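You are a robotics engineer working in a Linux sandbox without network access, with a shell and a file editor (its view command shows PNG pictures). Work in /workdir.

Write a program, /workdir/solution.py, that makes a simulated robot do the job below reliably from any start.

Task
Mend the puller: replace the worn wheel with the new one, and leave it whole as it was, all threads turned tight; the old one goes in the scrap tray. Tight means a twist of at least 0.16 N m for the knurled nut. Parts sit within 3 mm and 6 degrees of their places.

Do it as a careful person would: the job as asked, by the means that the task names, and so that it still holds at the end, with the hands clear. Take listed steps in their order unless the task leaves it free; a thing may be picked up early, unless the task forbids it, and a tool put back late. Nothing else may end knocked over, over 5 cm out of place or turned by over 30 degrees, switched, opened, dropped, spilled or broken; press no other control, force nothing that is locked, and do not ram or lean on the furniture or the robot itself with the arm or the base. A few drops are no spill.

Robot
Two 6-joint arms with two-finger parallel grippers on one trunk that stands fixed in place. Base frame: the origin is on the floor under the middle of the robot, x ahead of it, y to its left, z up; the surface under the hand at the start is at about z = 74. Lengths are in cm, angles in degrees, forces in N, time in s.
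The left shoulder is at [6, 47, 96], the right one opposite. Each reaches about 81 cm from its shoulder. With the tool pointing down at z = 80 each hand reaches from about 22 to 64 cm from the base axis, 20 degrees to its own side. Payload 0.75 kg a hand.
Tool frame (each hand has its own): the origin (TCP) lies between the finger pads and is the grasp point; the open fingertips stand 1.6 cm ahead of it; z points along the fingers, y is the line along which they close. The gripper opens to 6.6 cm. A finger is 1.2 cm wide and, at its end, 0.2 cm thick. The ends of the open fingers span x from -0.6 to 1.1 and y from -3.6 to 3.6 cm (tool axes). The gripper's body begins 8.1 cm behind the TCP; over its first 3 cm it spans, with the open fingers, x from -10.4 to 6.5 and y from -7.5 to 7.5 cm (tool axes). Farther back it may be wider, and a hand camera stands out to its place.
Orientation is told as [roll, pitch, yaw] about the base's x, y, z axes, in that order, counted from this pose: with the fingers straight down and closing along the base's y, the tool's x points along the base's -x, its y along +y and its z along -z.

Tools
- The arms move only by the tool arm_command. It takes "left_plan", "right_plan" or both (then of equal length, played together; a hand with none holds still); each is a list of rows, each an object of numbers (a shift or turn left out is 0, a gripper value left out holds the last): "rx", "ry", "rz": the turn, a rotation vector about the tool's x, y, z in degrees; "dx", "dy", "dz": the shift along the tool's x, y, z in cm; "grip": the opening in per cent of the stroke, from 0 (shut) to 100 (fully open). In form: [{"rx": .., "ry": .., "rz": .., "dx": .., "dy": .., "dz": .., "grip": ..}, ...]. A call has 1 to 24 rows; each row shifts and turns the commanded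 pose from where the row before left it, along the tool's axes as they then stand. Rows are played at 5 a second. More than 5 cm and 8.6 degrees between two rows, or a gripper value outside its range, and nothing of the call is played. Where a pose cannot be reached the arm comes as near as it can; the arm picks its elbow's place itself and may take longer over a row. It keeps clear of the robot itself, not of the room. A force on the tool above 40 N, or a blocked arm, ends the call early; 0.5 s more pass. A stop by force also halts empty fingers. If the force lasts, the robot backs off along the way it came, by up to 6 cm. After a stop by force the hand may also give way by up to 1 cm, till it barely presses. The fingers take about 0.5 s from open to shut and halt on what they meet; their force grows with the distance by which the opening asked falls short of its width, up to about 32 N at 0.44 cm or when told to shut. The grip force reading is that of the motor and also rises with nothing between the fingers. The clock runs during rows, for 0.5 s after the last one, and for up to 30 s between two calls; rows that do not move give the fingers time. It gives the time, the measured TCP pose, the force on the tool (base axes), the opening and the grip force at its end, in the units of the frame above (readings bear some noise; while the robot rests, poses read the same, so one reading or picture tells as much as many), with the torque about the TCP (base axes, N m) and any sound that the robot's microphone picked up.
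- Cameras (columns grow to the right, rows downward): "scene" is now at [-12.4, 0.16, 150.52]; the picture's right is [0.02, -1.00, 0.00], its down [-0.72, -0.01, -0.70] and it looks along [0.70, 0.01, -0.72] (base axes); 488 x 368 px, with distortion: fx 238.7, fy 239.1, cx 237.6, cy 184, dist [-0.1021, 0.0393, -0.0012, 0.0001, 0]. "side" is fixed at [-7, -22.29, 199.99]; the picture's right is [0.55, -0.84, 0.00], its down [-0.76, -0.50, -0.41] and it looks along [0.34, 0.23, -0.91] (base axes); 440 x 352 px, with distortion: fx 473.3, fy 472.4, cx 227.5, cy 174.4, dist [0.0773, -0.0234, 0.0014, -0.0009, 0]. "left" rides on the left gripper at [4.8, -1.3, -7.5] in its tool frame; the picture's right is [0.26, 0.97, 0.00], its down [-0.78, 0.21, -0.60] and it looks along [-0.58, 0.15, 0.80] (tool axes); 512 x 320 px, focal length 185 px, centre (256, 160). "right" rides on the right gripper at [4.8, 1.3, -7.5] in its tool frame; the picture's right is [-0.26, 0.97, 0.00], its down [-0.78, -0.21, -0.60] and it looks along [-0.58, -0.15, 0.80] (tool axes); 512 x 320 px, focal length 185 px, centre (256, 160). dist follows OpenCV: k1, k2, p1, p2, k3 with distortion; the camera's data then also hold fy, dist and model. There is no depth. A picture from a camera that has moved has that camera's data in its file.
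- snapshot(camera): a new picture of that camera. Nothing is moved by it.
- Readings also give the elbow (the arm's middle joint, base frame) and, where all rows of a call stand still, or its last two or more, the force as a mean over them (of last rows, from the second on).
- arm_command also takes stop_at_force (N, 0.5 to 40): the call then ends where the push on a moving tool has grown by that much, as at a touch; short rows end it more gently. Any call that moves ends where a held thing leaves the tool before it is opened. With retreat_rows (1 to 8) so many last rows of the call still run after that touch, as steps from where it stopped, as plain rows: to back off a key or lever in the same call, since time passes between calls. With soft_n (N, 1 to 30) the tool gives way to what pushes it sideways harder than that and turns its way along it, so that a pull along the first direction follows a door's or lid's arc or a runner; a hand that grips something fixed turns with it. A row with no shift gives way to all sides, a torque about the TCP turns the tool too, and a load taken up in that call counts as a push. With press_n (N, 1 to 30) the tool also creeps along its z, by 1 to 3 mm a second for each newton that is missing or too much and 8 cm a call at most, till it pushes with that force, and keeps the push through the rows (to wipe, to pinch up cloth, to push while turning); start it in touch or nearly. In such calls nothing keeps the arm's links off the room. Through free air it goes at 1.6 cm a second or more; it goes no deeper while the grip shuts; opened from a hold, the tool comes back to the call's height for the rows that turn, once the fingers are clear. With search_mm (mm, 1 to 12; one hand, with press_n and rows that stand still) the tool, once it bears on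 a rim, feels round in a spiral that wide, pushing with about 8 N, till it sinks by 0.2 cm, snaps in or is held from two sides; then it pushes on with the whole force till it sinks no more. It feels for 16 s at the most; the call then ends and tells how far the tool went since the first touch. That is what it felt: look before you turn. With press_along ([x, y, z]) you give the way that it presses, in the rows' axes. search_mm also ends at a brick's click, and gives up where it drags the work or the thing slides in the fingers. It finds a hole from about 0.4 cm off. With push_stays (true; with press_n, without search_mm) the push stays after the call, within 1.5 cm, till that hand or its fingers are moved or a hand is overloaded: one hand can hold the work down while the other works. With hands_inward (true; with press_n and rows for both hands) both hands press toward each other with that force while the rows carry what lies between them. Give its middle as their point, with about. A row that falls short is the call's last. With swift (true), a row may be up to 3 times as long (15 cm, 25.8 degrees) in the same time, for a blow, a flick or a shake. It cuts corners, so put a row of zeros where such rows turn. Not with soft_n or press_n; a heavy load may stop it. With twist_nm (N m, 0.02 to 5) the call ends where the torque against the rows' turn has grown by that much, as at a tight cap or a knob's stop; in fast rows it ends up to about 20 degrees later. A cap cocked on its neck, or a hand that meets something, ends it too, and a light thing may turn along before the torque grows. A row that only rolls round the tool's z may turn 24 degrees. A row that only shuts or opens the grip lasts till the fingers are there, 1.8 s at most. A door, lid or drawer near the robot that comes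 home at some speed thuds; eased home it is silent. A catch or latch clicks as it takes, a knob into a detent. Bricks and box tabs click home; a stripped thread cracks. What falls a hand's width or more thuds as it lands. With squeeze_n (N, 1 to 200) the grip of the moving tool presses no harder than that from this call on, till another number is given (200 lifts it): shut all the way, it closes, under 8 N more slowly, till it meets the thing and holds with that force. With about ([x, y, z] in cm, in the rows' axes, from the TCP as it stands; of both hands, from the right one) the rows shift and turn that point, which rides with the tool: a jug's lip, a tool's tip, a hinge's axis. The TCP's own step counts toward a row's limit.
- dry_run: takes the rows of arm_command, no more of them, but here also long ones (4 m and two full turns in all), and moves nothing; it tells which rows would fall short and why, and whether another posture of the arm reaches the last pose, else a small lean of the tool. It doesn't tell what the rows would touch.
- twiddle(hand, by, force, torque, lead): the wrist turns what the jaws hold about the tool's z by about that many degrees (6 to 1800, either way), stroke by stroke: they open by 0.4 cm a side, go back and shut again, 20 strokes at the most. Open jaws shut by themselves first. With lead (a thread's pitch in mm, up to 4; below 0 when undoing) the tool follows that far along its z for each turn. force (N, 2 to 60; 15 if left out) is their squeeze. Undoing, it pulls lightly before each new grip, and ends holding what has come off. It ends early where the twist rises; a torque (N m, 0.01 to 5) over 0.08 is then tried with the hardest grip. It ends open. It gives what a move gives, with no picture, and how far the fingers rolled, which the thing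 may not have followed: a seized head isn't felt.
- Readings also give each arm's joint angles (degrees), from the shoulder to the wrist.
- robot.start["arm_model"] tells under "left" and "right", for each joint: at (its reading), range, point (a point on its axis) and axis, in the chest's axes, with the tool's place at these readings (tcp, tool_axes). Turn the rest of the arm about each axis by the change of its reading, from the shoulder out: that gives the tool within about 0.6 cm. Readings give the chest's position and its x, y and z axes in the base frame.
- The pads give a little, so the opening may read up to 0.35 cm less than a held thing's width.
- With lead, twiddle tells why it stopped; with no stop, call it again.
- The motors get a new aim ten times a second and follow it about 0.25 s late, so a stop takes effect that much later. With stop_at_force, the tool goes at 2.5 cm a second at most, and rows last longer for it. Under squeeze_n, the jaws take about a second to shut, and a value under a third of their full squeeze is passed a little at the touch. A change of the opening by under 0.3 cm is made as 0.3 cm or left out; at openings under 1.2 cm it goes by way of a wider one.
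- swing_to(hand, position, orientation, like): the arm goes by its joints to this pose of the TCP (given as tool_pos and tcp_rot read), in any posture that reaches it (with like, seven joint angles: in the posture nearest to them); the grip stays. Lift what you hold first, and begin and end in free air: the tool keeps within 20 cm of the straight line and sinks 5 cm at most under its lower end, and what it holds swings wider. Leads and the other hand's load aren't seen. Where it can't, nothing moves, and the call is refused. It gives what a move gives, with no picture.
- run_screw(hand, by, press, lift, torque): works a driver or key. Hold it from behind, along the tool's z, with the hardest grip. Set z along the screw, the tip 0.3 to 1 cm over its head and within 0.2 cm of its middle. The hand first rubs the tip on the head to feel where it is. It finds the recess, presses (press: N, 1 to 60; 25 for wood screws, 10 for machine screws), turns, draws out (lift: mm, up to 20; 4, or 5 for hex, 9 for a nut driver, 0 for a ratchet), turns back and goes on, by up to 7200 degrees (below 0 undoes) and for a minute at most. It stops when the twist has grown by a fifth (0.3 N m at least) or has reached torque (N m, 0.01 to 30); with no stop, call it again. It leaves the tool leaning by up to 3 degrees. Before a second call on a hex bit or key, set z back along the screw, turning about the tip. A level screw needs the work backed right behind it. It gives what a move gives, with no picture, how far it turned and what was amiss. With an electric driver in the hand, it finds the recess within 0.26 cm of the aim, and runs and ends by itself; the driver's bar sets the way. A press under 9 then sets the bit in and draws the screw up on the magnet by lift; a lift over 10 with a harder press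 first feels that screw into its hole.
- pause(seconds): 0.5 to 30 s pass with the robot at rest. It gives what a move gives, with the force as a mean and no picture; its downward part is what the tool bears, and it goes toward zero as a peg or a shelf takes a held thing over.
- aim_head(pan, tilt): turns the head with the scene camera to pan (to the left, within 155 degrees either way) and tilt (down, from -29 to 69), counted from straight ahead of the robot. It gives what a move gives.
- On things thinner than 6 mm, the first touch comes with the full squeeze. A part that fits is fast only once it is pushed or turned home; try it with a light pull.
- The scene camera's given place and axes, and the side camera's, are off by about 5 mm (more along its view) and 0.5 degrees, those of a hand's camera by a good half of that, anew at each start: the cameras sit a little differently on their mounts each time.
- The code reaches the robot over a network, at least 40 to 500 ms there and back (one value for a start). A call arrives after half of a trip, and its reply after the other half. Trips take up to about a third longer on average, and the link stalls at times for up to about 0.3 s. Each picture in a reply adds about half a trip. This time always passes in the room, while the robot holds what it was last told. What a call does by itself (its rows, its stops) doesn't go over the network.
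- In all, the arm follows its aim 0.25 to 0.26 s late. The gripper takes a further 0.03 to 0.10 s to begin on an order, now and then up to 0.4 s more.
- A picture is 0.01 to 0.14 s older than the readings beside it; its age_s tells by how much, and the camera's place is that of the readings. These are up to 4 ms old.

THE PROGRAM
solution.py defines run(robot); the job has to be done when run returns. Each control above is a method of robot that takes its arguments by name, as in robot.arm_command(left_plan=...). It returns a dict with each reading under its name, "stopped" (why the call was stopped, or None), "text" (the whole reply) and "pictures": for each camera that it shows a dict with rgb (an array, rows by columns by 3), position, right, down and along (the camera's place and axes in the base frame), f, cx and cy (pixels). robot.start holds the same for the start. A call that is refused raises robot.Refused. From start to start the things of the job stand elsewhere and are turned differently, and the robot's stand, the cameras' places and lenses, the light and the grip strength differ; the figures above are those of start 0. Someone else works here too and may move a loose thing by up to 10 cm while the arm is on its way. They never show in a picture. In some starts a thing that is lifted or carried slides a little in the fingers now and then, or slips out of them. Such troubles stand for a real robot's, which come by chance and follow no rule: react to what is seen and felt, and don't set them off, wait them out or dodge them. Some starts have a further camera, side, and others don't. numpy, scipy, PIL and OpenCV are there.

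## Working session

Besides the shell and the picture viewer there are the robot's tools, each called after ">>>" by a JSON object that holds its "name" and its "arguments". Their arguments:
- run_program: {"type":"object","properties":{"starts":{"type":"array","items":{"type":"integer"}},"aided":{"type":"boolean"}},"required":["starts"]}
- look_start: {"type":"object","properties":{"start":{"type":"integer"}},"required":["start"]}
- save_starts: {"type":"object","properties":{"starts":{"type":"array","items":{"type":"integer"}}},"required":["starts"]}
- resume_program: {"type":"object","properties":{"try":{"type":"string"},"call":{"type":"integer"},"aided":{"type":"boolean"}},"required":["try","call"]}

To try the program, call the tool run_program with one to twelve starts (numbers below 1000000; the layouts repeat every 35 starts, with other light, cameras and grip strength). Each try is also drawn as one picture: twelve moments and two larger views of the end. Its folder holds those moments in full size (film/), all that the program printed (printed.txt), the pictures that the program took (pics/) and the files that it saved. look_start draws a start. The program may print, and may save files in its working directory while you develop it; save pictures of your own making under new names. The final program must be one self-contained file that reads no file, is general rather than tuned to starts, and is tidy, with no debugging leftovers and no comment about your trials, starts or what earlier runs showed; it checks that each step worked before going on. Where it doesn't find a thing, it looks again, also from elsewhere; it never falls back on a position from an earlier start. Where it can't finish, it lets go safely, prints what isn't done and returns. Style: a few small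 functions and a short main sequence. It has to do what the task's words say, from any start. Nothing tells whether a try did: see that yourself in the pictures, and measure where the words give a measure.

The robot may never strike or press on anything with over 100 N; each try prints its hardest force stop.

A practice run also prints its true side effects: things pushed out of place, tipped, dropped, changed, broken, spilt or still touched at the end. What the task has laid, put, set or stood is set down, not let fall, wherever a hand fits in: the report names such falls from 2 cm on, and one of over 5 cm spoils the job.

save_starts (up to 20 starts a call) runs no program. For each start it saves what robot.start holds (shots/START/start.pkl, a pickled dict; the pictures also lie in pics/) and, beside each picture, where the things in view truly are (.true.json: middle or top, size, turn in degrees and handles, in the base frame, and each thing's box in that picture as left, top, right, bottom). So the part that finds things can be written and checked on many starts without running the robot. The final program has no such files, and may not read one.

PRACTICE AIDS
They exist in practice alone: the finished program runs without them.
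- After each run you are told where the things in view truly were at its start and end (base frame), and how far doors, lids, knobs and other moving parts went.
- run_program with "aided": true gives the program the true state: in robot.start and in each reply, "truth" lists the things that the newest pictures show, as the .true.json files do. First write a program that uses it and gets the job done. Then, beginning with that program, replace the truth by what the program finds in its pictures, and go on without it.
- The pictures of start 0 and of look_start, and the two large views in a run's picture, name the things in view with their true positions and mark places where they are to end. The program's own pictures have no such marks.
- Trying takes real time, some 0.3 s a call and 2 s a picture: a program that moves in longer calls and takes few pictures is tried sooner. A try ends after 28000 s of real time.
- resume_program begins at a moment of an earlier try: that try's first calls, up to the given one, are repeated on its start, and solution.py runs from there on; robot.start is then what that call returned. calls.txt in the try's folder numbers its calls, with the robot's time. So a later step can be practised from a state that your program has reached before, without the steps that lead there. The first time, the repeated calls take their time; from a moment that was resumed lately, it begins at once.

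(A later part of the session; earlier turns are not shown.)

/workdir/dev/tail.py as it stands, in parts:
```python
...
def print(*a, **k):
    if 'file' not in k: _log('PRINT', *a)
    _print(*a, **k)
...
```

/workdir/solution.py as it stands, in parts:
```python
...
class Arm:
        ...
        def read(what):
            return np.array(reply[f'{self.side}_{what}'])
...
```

View /workdir/v/a.png

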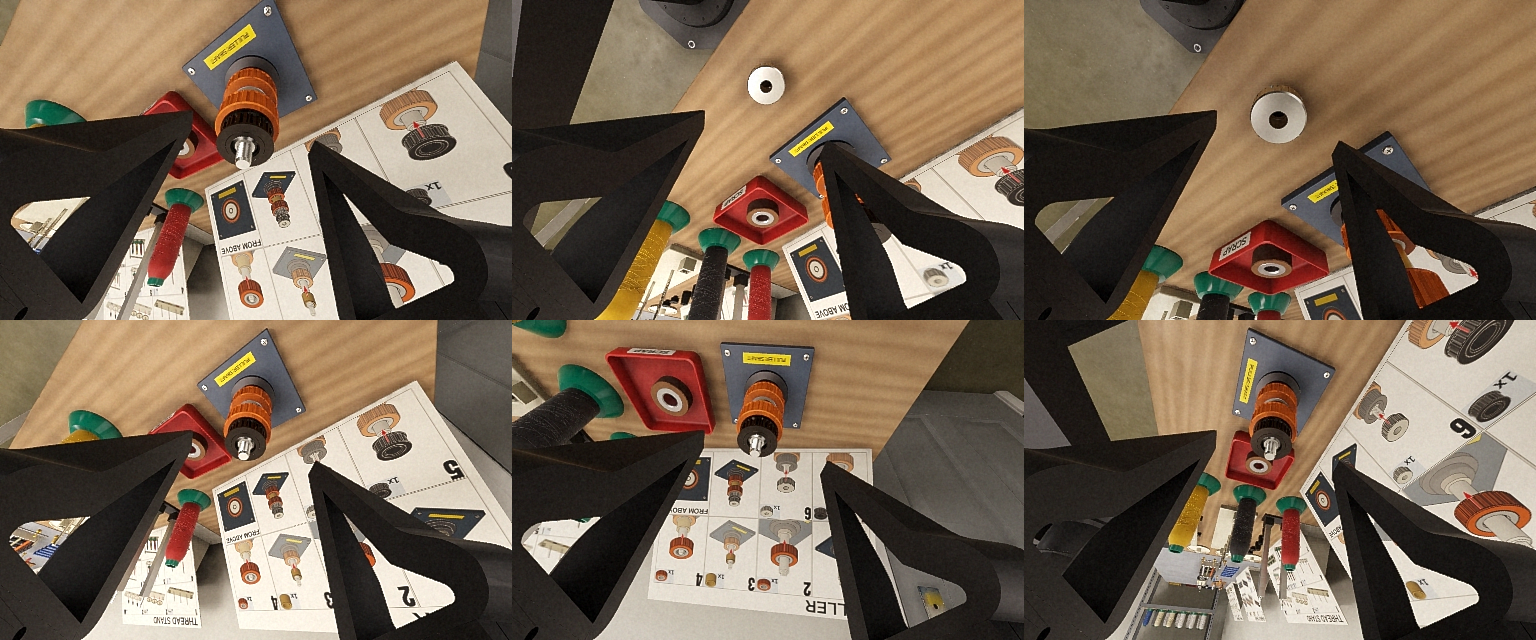

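>>> {"name": "run_program", "arguments": {"starts": [218,219,220,221,222,223,224,225,226,227,228,229]}}

```text
start 218: the program ran to its end; ended at 578 s after 329 calls; force stops 0; side effects: none; picture: runs/075_start218/film.png
truly, at the start (base frame, cm): wheel middle [45.7, 12.6, 75.1], turned 56.0 degrees; spacer sleeve middle [38.5, 0.5, 80.8], turned -90.0 degrees; wheel middle [38.5, 0.5, 83.1], turned -90.0 degrees; toothed pulley middle [38.5, 0.5, 85.2], turned -90.0 degrees; knurled nut middle [38.5, 0.5, 87.3], turned -90.0 degrees; worn wheel middle [38.5, 0.5, 78.5], turned -90.0 degrees; scrap tray top [39.5, -14.7, 74.4], turned -90.0 degrees; binding thread cone middle [28.5, -29.2, 82.4], turned -40.0 degrees; binding thread cone middle [41.0, -29.2, 82.4], turned 10.0 degrees; scrap tray middle [39.5, -14.7, 75.5], turned -90.0 degrees; binding thread cone middle [53.5, -29.2, 82.4], turned -90.0 degrees; square post middle [50.0, -39.7, 86.6], turned -90.0 degrees
truly, at the end (base frame, cm): wheel middle [38.5, 0.5, 78.5], turned 118.0 degrees; spacer sleeve middle [38.5, 0.5, 80.8], turned -79.0 degrees; wheel middle [38.5, 0.5, 83.1], turned -89.0 degrees; toothed pulley middle [38.5, 0.5, 85.2], turned -73.0 degrees; knurled nut middle [38.5, 0.5, 87.3], turned 115.0 degrees; worn wheel middle [39.9, -14.7, 75.5], turned -114.0 degrees; scrap tray top [39.6, -14.7, 74.4], turned -90.0 degrees; binding thread cone middle [28.5, -29.2, 82.4], turned -40.0 degrees; binding thread cone middle [41.0, -29.2, 82.4], turned 10.0 degrees; square post middle [50.0, -39.7, 86.6], turned -90.0 degrees; square post middle [56.0, -39.7, 86.6], turned -90.0 degrees; binding thread cone middle [53.5, -29.2, 82.4], turned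 -90.0 degrees; scrap tray middle [39.6, -14.7, 75.5], turned -90.0 degrees; thread guide bar middle [27.0, -58.2, 75.8], turned -90.0 degrees; bar rest middle [27.0, -58.2, 74.7], turned -90.0 degrees; post holder middle [53.0, -39.7, 75.6], turned 0.0 degrees
truly, parts that move: door lever turns from 0 (shut) to 40 (open) degrees: -0 at the start, -0 to -0 on the way, -0 at the end
The puller is mended and the worn wheel lies in the scrap tray.

start 219: the program ran to its end; ended at 617 s after 337 calls; force stops 0; side effects: none; picture: runs/075_start219/film.png
truly, at the start (base frame, cm): wheel middle [31.9, 17.9, 75.1], turned -58.0 degrees; spacer sleeve middle [43.5, 5.5, 80.8], turned -90.0 degrees; wheel middle [43.5, 5.5, 83.1], turned -90.0 degrees; toothed pulley middle [43.5, 5.5, 85.2], turned -90.0 degrees; knurled nut middle [43.5, 5.5, 87.3], turned -90.0 degrees; worn wheel middle [43.5, 5.5, 78.5], turned -90.0 degrees; scrap tray top [44.5, -9.7, 74.4], turned -90.0 degrees; binding thread cone middle [33.5, -24.2, 82.4], turned -40.0 degrees; binding thread cone middle [46.0, -24.2, 82.4], turned 10.0 degrees; scrap tray middle [44.5, -9.7, 75.5], turned -90.0 degrees; binding thread cone middle [58.5, -24.2, 82.4], turned -90.0 degrees; square post middle [55.0, -34.7, 86.6], turned -90.0 degrees; square post middle [61.0, -34.7, 86.6], turned -90.0 degrees; puller leaflet middle [69.2, 4.1, 87.3], turned -95.0 degrees; post holder middle [58.0, -34.7, 75.6], turned 0.0 degrees
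truly, at the end (base frame, cm): wheel middle [43.5, 5.5, 78.5], turned -79.0 degrees; spacer sleeve middle [43.5, 5.5, 80.8], turned -74.0 degrees; wheel middle [43.5, 5.5, 83.1], turned -89.0 degrees; toothed pulley middle [43.5, 5.5, 85.2], turned -90.0 degrees; knurled nut middle [43.5, 5.5, 87.4], turned 152.0 degrees; worn wheel middle [44.7, -9.4, 75.5], turned -148.0 degrees; scrap tray top [44.7, -9.5, 74.4], turned -90.0 degrees; binding thread cone middle [33.5, -24.2, 82.4], turned -40.0 degrees; binding thread cone middle [46.0, -24.2, 82.4], turned 10.0 degrees; square post middle [55.0, -34.7, 86.6], turned -90.0 degrees; thread guide bar middle [32.0, -53.2, 75.8], turned -90.0 degrees; bar rest middle [32.0, -53.2, 74.7], turned -90.0 degrees; square post middle [61.0, -34.7, 86.6], turned -90.0 degrees; binding thread cone middle [58.5, -24.2, 82.4], turned -90.0 degrees; thread stand foot middle [45.0, -53.2, 79.7], turned -90.0 degrees
truly, parts that move: door lever turns from 0 (shut) to 40 (open) degrees: -0 at the start, -0 to -0 on the way, -0 at the end
The puller is mended and the worn wheel lies in the scrap tray.

start 220: the program ran to its end; ended at 592 s after 348 calls; force stops 0; side effects: none; picture: runs/075_start220/film.png
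truly, at the start (base frame, cm): wheel middle [28.1, 17.2, 75.1], turned -82.0 degrees; spacer sleeve middle [33.9, 27.6, 80.8], turned -45.0 degrees; wheel middle [33.9, 27.6, 83.1], turned -45.0 degrees; toothed pulley middle [33.9, 27.6, 85.2], turned -45.0 degrees; knurled nut middle [33.9, 27.6, 87.3], turned -45.0 degrees; worn wheel middle [33.9, 27.6, 78.5], turned -45.0 degrees; scrap tray top [45.4, 17.5, 74.4], turned -45.0 degrees; binding thread cone middle [47.9, -0.5, 82.4], turned 5.0 degrees; puller leaflet middle [54.3, 46.2, 87.3], turned -40.0 degrees; binding thread cone middle [56.7, 8.3, 82.4], turned 55.0 degrees; scrap tray middle [45.4, 17.5, 75.5], turned -45.0 degrees; door lever middle [28.5, 79.6, 102.1], turned to -0.0 degrees (shut 0.0, open 40.0)
truly, at the end (base frame, cm): wheel middle [33.9, 27.6, 78.5], turned -137.0 degrees; spacer sleeve middle [34.0, 27.6, 80.8], turned 40.0 degrees; wheel middle [33.9, 27.6, 83.1], turned 41.0 degrees; toothed pulley middle [33.9, 27.6, 85.2], turned -46.0 degrees; knurled nut middle [33.9, 27.6, 87.4], turned 86.0 degrees; worn wheel middle [44.6, 19.1, 75.5], turned 75.0 degrees; scrap tray top [44.8, 18.2, 74.4], turned -46.0 degrees; puller leaflet middle [54.3, 46.2, 87.3], turned -40.0 degrees; scrap tray middle [44.8, 18.2, 75.5], turned -46.0 degrees
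truly, parts that move: door lever turns from 0 (shut) to 40 (open) degrees: -0 at the start, -0 to -0 on the way, -0 at the end
The puller is mended and the worn wheel lies in the scrap tray.

start 221: the program ran to its end; ended at 584 s after 341 calls; force stops 0; side effects: none; picture: runs/075_start221/film.png
truly, at the start (base frame, cm): wheel middle [32.2, 20.7, 75.1], turned -82.0 degrees; wheel middle [43.5, 5.5, 83.1], turned -90.0 degrees; toothed pulley middle [43.5, 5.5, 85.2], turned -90.0 degrees; knurled nut middle [43.5, 5.5, 87.3], turned -90.0 degrees; worn wheel middle [43.5, 5.5, 78.5], turned -90.0 degrees; scrap tray top [44.5, -9.7, 74.4], turned -90.0 degrees; binding thread cone middle [33.5, -24.2, 82.4], turned -40.0 degrees; binding thread cone middle [46.0, -24.2, 82.4], turned 10.0 degrees; scrap tray middle [44.5, -9.7, 75.5], turned -90.0 degrees; puller leaflet middle [64.5, 4.6, 87.3], turned -95.0 degrees; binding thread cone middle [58.5, -24.2, 82.4], turned -90.0 degrees
truly, at the end (base frame, cm): wheel middle [43.5, 5.5, 78.5], turned 5.0 degrees; spacer sleeve middle [43.5, 5.5, 80.8], turned -89.0 degrees; wheel middle [43.5, 5.5, 83.1], turned -90.0 degrees; toothed pulley middle [43.5, 5.5, 85.2], turned -89.0 degrees; knurled nut middle [43.5, 5.5, 87.4], turned 50.0 degrees; worn wheel middle [44.5, -9.3, 75.5], turned -146.0 degrees; scrap tray top [44.7, -9.5, 74.4], turned -90.0 degrees; binding thread cone middle [33.5, -24.2, 82.4], turned -40.0 degrees; binding thread cone middle [46.0, -24.2, 82.4], turned 10.0 degrees; square post middle [55.0, -34.7, 86.6], turned -90.0 degrees; thread guide bar middle [32.0, -53.2, 75.8], turned -90.0 degrees; bar rest middle [32.0, -53.2, 74.7],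 turned -90.0 degrees; square post middle [61.0, -34.7, 86.6], turned -90.0 degrees; binding thread cone middle [58.5, -24.2, 82.4], turned -90.0 degrees; thread stand foot middle [45.0, -53.2, 79.7], turned -90.0 degrees
The puller is mended and the worn wheel lies in the scrap tray.

start 222: the program ran to its end; ended at 641 s after 347 calls; force stops 1, the hardest at 40 N; side effects: none; picture: runs/075_start222/film.png
truly, at the start (base frame, cm): wheel middle [31.7, 20.0, 75.1], turned -45.0 degrees; spacer sleeve middle [43.5, 5.5, 80.8], turned -90.0 degrees; wheel middle [43.5, 5.5, 83.1], turned -90.0 degrees; toothed pulley middle [43.5, 5.5, 85.2], turned -90.0 degrees; knurled nut middle [43.5, 5.5, 87.3], turned -90.0 degrees; worn wheel middle [43.5, 5.5, 78.5], turned -90.0 degrees; scrap tray top [44.5, -9.7, 74.4], turned -90.0 degrees; binding thread cone middle [33.5, -24.2, 82.4], turned -40.0 degrees; binding thread cone middle [46.0, -24.2, 82.4], turned 10.0 degrees; scrap tray middle [44.5, -9.7, 75.5], turned -90.0 degrees; binding thread cone middle [58.5, -24.2, 82.4], turned -90.0 degrees; square post middle [55.0, -34.7, 86.6], turned -90.0 degrees; square post middle [61.0, -34.7, 86.6], turned -90.0 degrees; puller leaflet middle [67.8, 4.5, 87.3], turned -97.0 degrees; post holder middle [58.0, -34.7, 75.6], turned 0.0 degrees
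truly, at the end (base frame, cm): wheel middle [43.5, 5.5, 78.5], turned 44.0 degrees; spacer sleeve middle [43.5, 5.4, 80.8], turned -104.0 degrees; wheel middle [43.5, 5.5, 83.1], turned -89.0 degrees; toothed pulley middle [43.5, 5.5, 85.2], turned -90.0 degrees; knurled nut middle [43.5, 5.5, 87.4], turned 132.0 degrees; worn wheel middle [44.7, -9.5, 75.5], turned -104.0 degrees; scrap tray top [44.6, -9.6, 74.4], turned -90.0 degrees; binding thread cone middle [33.5, -24.2, 82.4], turned -40.0 degrees; binding thread cone middle [46.0, -24.2, 82.4], turned 10.0 degrees; square post middle [55.0, -34.7, 86.6], turned -90.0 degrees; thread guide bar middle [32.0, -53.2, 75.8], turned -90.0 degrees; bar rest middle [32.0, -53.2, 74.7], turned -90.0 degrees; square post middle [61.0, -34.7, 86.6], turned -90.0 degrees; binding thread cone middle [58.5, -24.2, 82.4], turned -90.0 degrees; thread stand foot middle [45.0, -53.2, 79.7], turned -90.0 degrees
truly, parts that move: door lever turns from 0 (shut) to 40 (open) degrees: -0 at the start, -0 to -0 on the way, -0 at the end
Setback: the right arm was held up on its way.
Setback: the worn wheel slipped out of the fingers.
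The puller is mended and the worn wheel lies in the scrap tray.

start 223: the program ran to its end; ended at 614 s after 343 calls; force stops 0; side effects: none; picture: runs/075_start223/film.png
truly, at the start (base frame, cm): wheel middle [45.3, 13.3, 75.1], turned -21.0 degrees; wheel middle [38.5, 0.5, 83.1], turned -90.0 degrees; toothed pulley middle [38.5, 0.5, 85.2], turned -90.0 degrees; knurled nut middle [38.5, 0.5, 87.3], turned -90.0 degrees; worn wheel middle [38.5, 0.5, 78.5], turned -90.0 degrees; scrap tray top [39.5, -14.7, 74.4], turned -90.0 degrees; binding thread cone middle [28.5, -29.2, 82.4], turned -40.0 degrees; binding thread cone middle [41.0, -29.2, 82.4], turned 10.0 degrees; scrap tray middle [39.5, -14.7, 75.5], turned -90.0 degrees; binding thread cone middle [53.5, -29.2, 82.4], turned -90.0 degrees; square post middle [50.0, -39.7, 86.6], turned -90.0 degrees; square post middle [56.0, -39.7, 86.6], turned -90.0 degrees; puller leaflet middle [66.6, -1.1, 87.3], turned -94.0 degrees; door lever middle [71.4, 41.1, 102.1], turned to -0.0 degrees (shut 0.0, open 40.0); post holder middle [53.0, -39.7, 75.6], turned 0.0 degrees
truly, at the end (base frame, cm): wheel middle [38.5, 0.5, 78.5], turned -21.0 degrees; spacer sleeve middle [38.5, 0.5, 80.8], turned -86.0 degrees; wheel middle [38.5, 0.5, 83.1], turned -83.0 degrees; toothed pulley middle [38.5, 0.5, 85.2], turned -91.0 degrees; knurled nut middle [38.5, 0.5, 87.3], turned 65.0 degrees; worn wheel middle [39.8, -14.4, 75.5], turned -113.0 degrees; scrap tray top [39.6, -14.6, 74.4], turned -90.0 degrees; binding thread cone middle [28.5, -29.2, 82.4], turned -40.0 degrees; binding thread cone middle [41.0, -29.2, 82.4], turned 10.0 degrees; square post middle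 [50.0, -39.7, 86.6], turned -90.0 degrees; square post middle [56.0, -39.7, 86.6], turned -90.0 degrees; binding thread cone middle [53.5, -29.2, 82.4], turned -90.0 degrees; scrap tray middle [39.6, -14.6, 75.5], turned -90.0 degrees; thread guide bar middle [27.0, -58.2, 75.8], turned -90.0 degrees; bar rest middle [27.0, -58.2, 74.7], turned -90.0 degrees; post holder middle [53.0, -39.7, 75.6], turned 0.0 degrees
truly, parts that move: door lever turns from 0 (shut) to 40 (open) degrees: -0 at the start, -0 to -0 on the way, -0 at the end
The puller is mended and the worn wheel lies in the scrap tray.

start 224: the program ran to its end; ended at 557 s after 324 calls; force stops 0; side effects: none; picture: runs/075_start224/film.png
truly, at the start (base frame, cm): wheel middle [38.0, 18.4, 75.1], turned 82.0 degrees; wheel middle [43.5, 5.5, 83.1], turned -90.0 degrees; toothed pulley middle [43.5, 5.5, 85.2], turned -90.0 degrees; knurled nut middle [43.5, 5.5, 87.3], turned -90.0 degrees; worn wheel middle [43.5, 5.5, 78.5], turned -90.0 degrees; scrap tray top [44.5, -9.7, 74.4], turned -90.0 degrees; binding thread cone middle [33.5, -24.2, 82.4], turned -40.0 degrees; binding thread cone middle [46.0, -24.2, 82.4], turned 10.0 degrees; scrap tray middle [44.5, -9.7, 75.5], turned -90.0 degrees; binding thread cone middle [58.5, -24.2, 82.4], turned -90.0 degrees; square post middle [55.0, -34.7, 86.6], turned -90.0 degrees
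truly, at the end (base frame, cm): wheel middle [43.5, 5.6, 78.5], turned 105.0 degrees; spacer sleeve middle [43.5, 5.5, 80.8], turned -67.0 degrees; wheel middle [43.5, 5.5, 83.1], turned -89.0 degrees; toothed pulley middle [43.5, 5.5, 85.2], turned -90.0 degrees; knurled nut middle [43.5, 5.5, 87.3], turned 138.0 degrees; worn wheel middle [44.8, -9.7, 75.5], turned -162.0 degrees; scrap tray top [44.6, -9.6, 74.4], turned -90.0 degrees; binding thread cone middle [33.5, -24.2, 82.4], turned -40.0 degrees; binding thread cone middle [46.0, -24.2, 82.4], turned 10.0 degrees; square post middle [55.0, -34.7, 86.6], turned -90.0 degrees; thread guide bar middle [32.0, -53.2, 75.8], turned -90.0 degrees; square post middle [61.0, -34.7, 86.6], turned -90.0 degrees; bar rest middle [32.0, -53.2, 74.7], turned -90.0 degrees; binding thread cone middle [58.5, -24.2, 82.4], turned -90.0 degrees; thread stand foot middle [45.0, -53.2, 79.7], turned -90.0 degrees
truly, parts that move: door lever turns from 0 (shut) to 40 (open) degrees: -0 at the start, -0 to -0 on the way, -0 at the end
The puller is mended and the worn wheel lies in the scrap tray.

start 225: the program ran to its end; ended at 599 s after 341 calls; force stops 0; side effects: none; picture: runs/075_start225/film.png
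truly, at the start (base frame, cm): wheel middle [32.1, 18.7, 75.1], turned -45.0 degrees; wheel middle [43.5, 5.5, 83.1], turned -90.0 degrees; toothed pulley middle [43.5, 5.5, 85.2], turned -90.0 degrees; knurled nut middle [43.5, 5.5, 87.3], turned -90.0 degrees; worn wheel middle [43.5, 5.5, 78.5], turned -90.0 degrees; scrap tray top [44.5, -9.7, 74.4], turned -90.0 degrees; binding thread cone middle [33.5, -24.2, 82.4], turned -40.0 degrees; binding thread cone middle [46.0, -24.2, 82.4], turned 10.0 degrees; scrap tray middle [44.5, -9.7, 75.5], turned -90.0 degrees; puller leaflet middle [65.8, 6.8, 87.3], turned -91.0 degrees; binding thread cone middle [58.5, -24.2, 82.4], turned -90.0 degrees; square post middle [55.0, -34.7, 86.6], turned -90.0 degrees
truly, at the end (base frame, cm): wheel middle [43.5, 5.5, 78.5], turned -149.0 degrees; spacer sleeve middle [43.5, 5.5, 80.8], turned -81.0 degrees; wheel middle [43.5, 5.5, 83.1], turned -90.0 degrees; toothed pulley middle [43.5, 5.5, 85.2], turned -89.0 degrees; knurled nut middle [43.5, 5.5, 87.3], turned 105.0 degrees; worn wheel middle [44.9, -9.5, 75.5], turned -125.0 degrees; scrap tray top [44.5, -9.7, 74.4], turned -90.0 degrees; binding thread cone middle [33.5, -24.2, 82.4], turned -40.0 degrees; binding thread cone middle [46.0, -24.2, 82.4], turned 10.0 degrees; square post middle [55.0, -34.7, 86.6], turned -90.0 degrees; thread guide bar middle [32.0, -53.2, 75.8], turned -90.0 degrees; square post middle [61.0, -34.7, 86.6], turned -90.0 degrees; bar rest middle [32.0, -53.2, 74.7], turned -90.0 degrees; binding thread cone middle [58.5, -24.2, 82.4], turned -90.0 degrees; thread stand foot middle [45.0, -53.2, 79.7], turned -90.0 degrees
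Setback: the new wheel is not where it was.
The puller is mended and the worn wheel lies in the scrap tray.

start 226: the program ran to its end; ended at 525 s after 325 calls; force stops 0; side effects: none; picture: runs/075_start226/film.png
truly, at the start (base frame, cm): wheel middle [30.5, 1.8, 75.1], turned 163.0 degrees; wheel middle [43.5, 10.5, 83.1], turned -90.0 degrees; toothed pulley middle [43.5, 10.5, 85.2], turned -90.0 degrees; knurled nut middle [43.5, 10.5, 87.3], turned -90.0 degrees; worn wheel middle [43.5, 10.5, 78.5], turned -90.0 degrees; scrap tray top [44.5, -4.7, 74.4], turned -90.0 degrees; binding thread cone middle [33.5, -19.2, 82.4], turned -40.0 degrees; binding thread cone middle [46.0, -19.2, 82.4], turned 10.0 degrees; scrap tray middle [44.5, -4.7, 75.5], turned -90.0 degrees; puller leaflet middle [65.2, 10.0, 87.3], turned -95.0 degrees; square post middle [55.0, -29.7, 86.6], turned -90.0 degrees; binding thread cone middle [58.5, -19.2, 82.4], turned -90.0 degrees
truly, at the end (base frame, cm): wheel middle [43.5, 10.5, 78.5], turned -165.0 degrees; spacer sleeve middle [43.5, 10.5, 80.8], turned -107.0 degrees; wheel middle [43.5, 10.5, 83.1], turned -91.0 degrees; toothed pulley middle [43.5, 10.5, 85.2], turned -92.0 degrees; knurled nut middle [43.5, 10.5, 87.4], turned 153.0 degrees; worn wheel middle [44.3, -4.2, 75.5], turned -21.0 degrees; scrap tray top [44.4, -4.4, 74.4], turned -89.0 degrees; binding thread cone middle [33.5, -19.2, 82.4], turned -40.0 degrees; binding thread cone middle [46.0, -19.2, 82.4], turned 10.0 degrees; square post middle [55.0, -29.7, 86.6], turned -90.0 degrees; thread guide bar middle [32.0, -48.2, 75.8], turned -90.0 degrees; bar rest middle [32.0, -48.2, 74.7], turned -90.0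 degrees; square post middle [61.0, -29.7, 86.6], turned -90.0 degrees; thread stand foot middle [45.0, -48.2, 79.7], turned -90.0 degrees; binding thread cone middle [58.5, -19.2, 82.4], turned -90.0 degrees
Setback: the new wheel is not where it was.
The puller is mended and the worn wheel lies in the scrap tray.

start 227: the program ran to its end; ended at 684 s after 328 calls; force stops 0; side effects: none; picture: runs/075_start227/film.png
truly, at the start (base frame, cm): wheel middle [31.4, 15.1, 75.1], turned 12.0 degrees; wheel middle [43.5, 5.5, 83.1], turned -90.0 degrees; toothed pulley middle [43.5, 5.5, 85.2], turned -90.0 degrees; knurled nut middle [43.5, 5.5, 87.3], turned -90.0 degrees; worn wheel middle [43.5, 5.5, 78.5], turned -90.0 degrees; scrap tray top [44.5, -9.7, 74.4], turned -90.0 degrees; binding thread cone middle [33.5, -24.2, 82.4], turned -40.0 degrees; binding thread cone middle [46.0, -24.2, 82.4], turned 10.0 degrees; scrap tray middle [44.5, -9.7, 75.5], turned -90.0 degrees; binding thread cone middle [58.5, -24.2, 82.4], turned -90.0 degrees; square post middle [55.0, -34.7, 86.6], turned -90.0 degrees; puller leaflet middle [65.9, 5.8, 87.3], turned -92.0 degrees; square post middle [61.0, -34.7, 86.6], turned -90.0 degrees
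truly, at the end (base frame, cm): wheel middle [43.5, 5.5, 78.5], turned -15.0 degrees; spacer sleeve middle [43.5, 5.5, 80.8], turned -2.0 degrees; wheel middle [43.5, 5.5, 83.1], turned -84.0 degrees; toothed pulley middle [43.5, 5.5, 85.2], turned -84.0 degrees; knurled nut middle [43.5, 5.5, 87.3], turned 119.0 degrees; worn wheel middle [44.9, -9.5, 75.5], turned -147.0 degrees; scrap tray top [44.6, -9.6, 74.4], turned -90.0 degrees; binding thread cone middle [33.5, -24.2, 82.4], turned -40.0 degrees; binding thread cone middle [46.0, -24.2, 82.4], turned 10.0 degrees; square post middle [55.0, -34.7, 86.6], turned -90.0 degrees; thread guide bar middle [32.0, -53.2, 75.8], turned -90.0 degrees; bar rest middle [32.0, -53.2, 74.7], turned -90.0 degrees; square post middle [61.0, -34.7, 86.6], turned -90.0 degrees; binding thread cone middle [58.5, -24.2, 82.4], turned -90.0 degrees; thread stand foot middle [45.0, -53.2, 79.7], turned -90.0 degrees
The puller is mended and the worn wheel lies in the scrap tray.

start 228: the program ran to its end; ended at 579 s after 329 calls; force stops 0; side effects: none; picture: runs/075_start228/film.png
truly, at the start (base frame, cm): wheel middle [36.1, 10.7, 75.1], turned 179.0 degrees; spacer sleeve middle [38.5, -4.5, 80.8], turned -90.0 degrees; wheel middle [38.5, -4.5, 83.1], turned -90.0 degrees; toothed pulley middle [38.5, -4.5, 85.2], turned -90.0 degrees; knurled nut middle [38.5, -4.5, 87.3], turned -90.0 degrees; worn wheel middle [38.5, -4.5, 78.5], turned -90.0 degrees; scrap tray top [39.5, -19.7, 74.4], turned -90.0 degrees; binding thread cone middle [41.0, -34.2, 82.4], turned 10.0 degrees; binding thread cone middle [28.5, -34.2, 82.4], turned -40.0 degrees; binding thread cone middle [53.5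, -34.2, 82.4], turned -90.0 degrees; square post middle [50.0, -44.7, 86.6], turned -90.0 degrees; scrap tray middle [39.5, -19.7, 75.5], turned -90.0 degrees; square post middle [56.0, -44.7, 86.6], turned -90.0 degrees; puller leaflet middle [57.2, -3.9, 87.3], turned -90.0 degrees; post holder middle [53.0, -44.7, 75.6], turned 0.0 degrees; cone holder middle [52.0, -54.2, 75.7], turned -90.0 degrees
truly, at the end (base frame, cm): wheel middle [38.5, -4.5, 78.5], turned 139.0 degrees; spacer sleeve middle [38.5, -4.5, 80.8], turned -116.0 degrees; wheel middle [38.5, -4.5, 83.1], turned -91.0 degrees; toothed pulley middle [38.5, -4.5, 85.2], turned -95.0 degrees; knurled nut middle [38.5, -4.5, 87.3], turned 139.0 degrees; worn wheel middle [39.5, -19.4, 75.5], turned -116.0 degrees; scrap tray top [39.6, -19.7, 74.4], turned -90.0 degrees; binding thread cone middle [28.5, -34.2, 82.4], turned -40.0 degrees; binding thread cone middle [41.0, -34.2, 82.4], turned 10.0 degrees; square post middle [50.0, -44.7, 86.6], turned -90.0 degrees; binding thread cone middle [53.5, -34.2, 82.4], turned -90.0 degrees; square post middle [56.0, -44.7, 86.6], turned -90.0 degrees; scrap tray middle [39.6, -19.7, 75.5], turned -90.0 degrees; door lever middle [71.4, 36.1, 102.1], turned to -0.0 degrees (shut 0.0, open 40.0)
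truly, parts that move: door lever turns from 0 (shut) to 40 (open) degrees: -0 at the start, -0 to -0 on the way, -0 at the end
Setback: the nut did not catch the thread.
The puller is mended and the worn wheel lies in the scrap tray.

start 229: the program ran to its end; ended at 569 s after 345 calls; force stops 0; side effects: none; picture: runs/075_start229/film.png
truly, at the start (base frame, cm): wheel middle [40.9, 13.5, 75.1], turned -174.0 degrees; wheel middle [38.5, 0.5, 83.1], turned -90.0 degrees; toothed pulley middle [38.5, 0.5, 85.2], turned -90.0 degrees; knurled nut middle [38.5, 0.5, 87.3], turned -90.0 degrees; worn wheel middle [38.5, 0.5, 78.5], turned -90.0 degrees; scrap tray top [39.5, -14.7, 74.4], turned -90.0 degrees; binding thread cone middle [28.5, -29.2, 82.4], turned -40.0 degrees; binding thread cone middle [41.0, -29.2, 82.4], turned 10.0 degrees; scrap tray middle [39.5, -14.7, 75.5], turned -90.0 degrees; binding thread cone middle [53.5, -29.2, 82.4], turned -90.0 degrees; square post middle [50.0, -39.7, 86.6], turned -90.0 degrees; square post middle [56.0, -39.7, 86.6], turned -90.0 degrees; puller leaflet middle [64.9, 0.7, 87.3], turned -88.0 degrees
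truly, at the end (base frame, cm): wheel middle [38.5, 0.5, 78.5], turned -170.0 degrees; spacer sleeve middle [38.5, 0.5, 80.8], turned -89.0 degrees; wheel middle [38.5, 0.5, 83.1], turned -80.0 degrees; toothed pulley middle [38.5, 0.5, 85.2], turned -89.0 degrees; knurled nut middle [38.5, 0.5, 87.4], turned 140.0 degrees; worn wheel middle [39.9, -14.6, 75.5], turned -107.0 degrees; scrap tray top [39.7, -14.6, 74.4], turned -90.0 degrees; binding thread cone middle [28.5, -29.2, 82.4], turned -40.0 degrees; binding thread cone middle [41.0, -29.2, 82.4], turned 10.0 degrees; square post middle [50.0, -39.7, 86.6], turned -90.0 degrees; square post middle [56.0, -39.7, 86.6], turned -90.0 degrees; binding thread cone middle [53.5, -29.2, 82.4], turned -90.0 degrees; thread guide bar middle [27.0, -58.2, 75.8], turned -90.0 degrees; scrap tray middle [39.7, -14.6, 75.5], turned -90.0 degrees; bar rest middle [27.0, -58.2, 74.7], turned -90.0 degrees; post holder middle [53.0, -39.7, 75.6], turned 0.0 degrees
truly, parts that move: door lever turns from 0 (shut) to 40 (open) degrees: -0 at the start, -0 to -0 on the way, -0 at the end
The puller is mended and the worn wheel lies in the scrap tray.
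```

```bash
cd /workdir && md5sum solution.py dev/main_v53.py && python3 -c "import ast;ast.parse(open('solution.py').read());print('parses')" && wc -l solution.py && grep -nE "open\(|pickle|imwrite|truth|np\.save|np\.load" solution.py | head
```

```text
0f5d80be69f212073fbd0f07eb9f150e  solution.py
0f5d80be69f212073fbd0f07eb9f150e  dev/main_v53.py
parses
1369 solution.py
```

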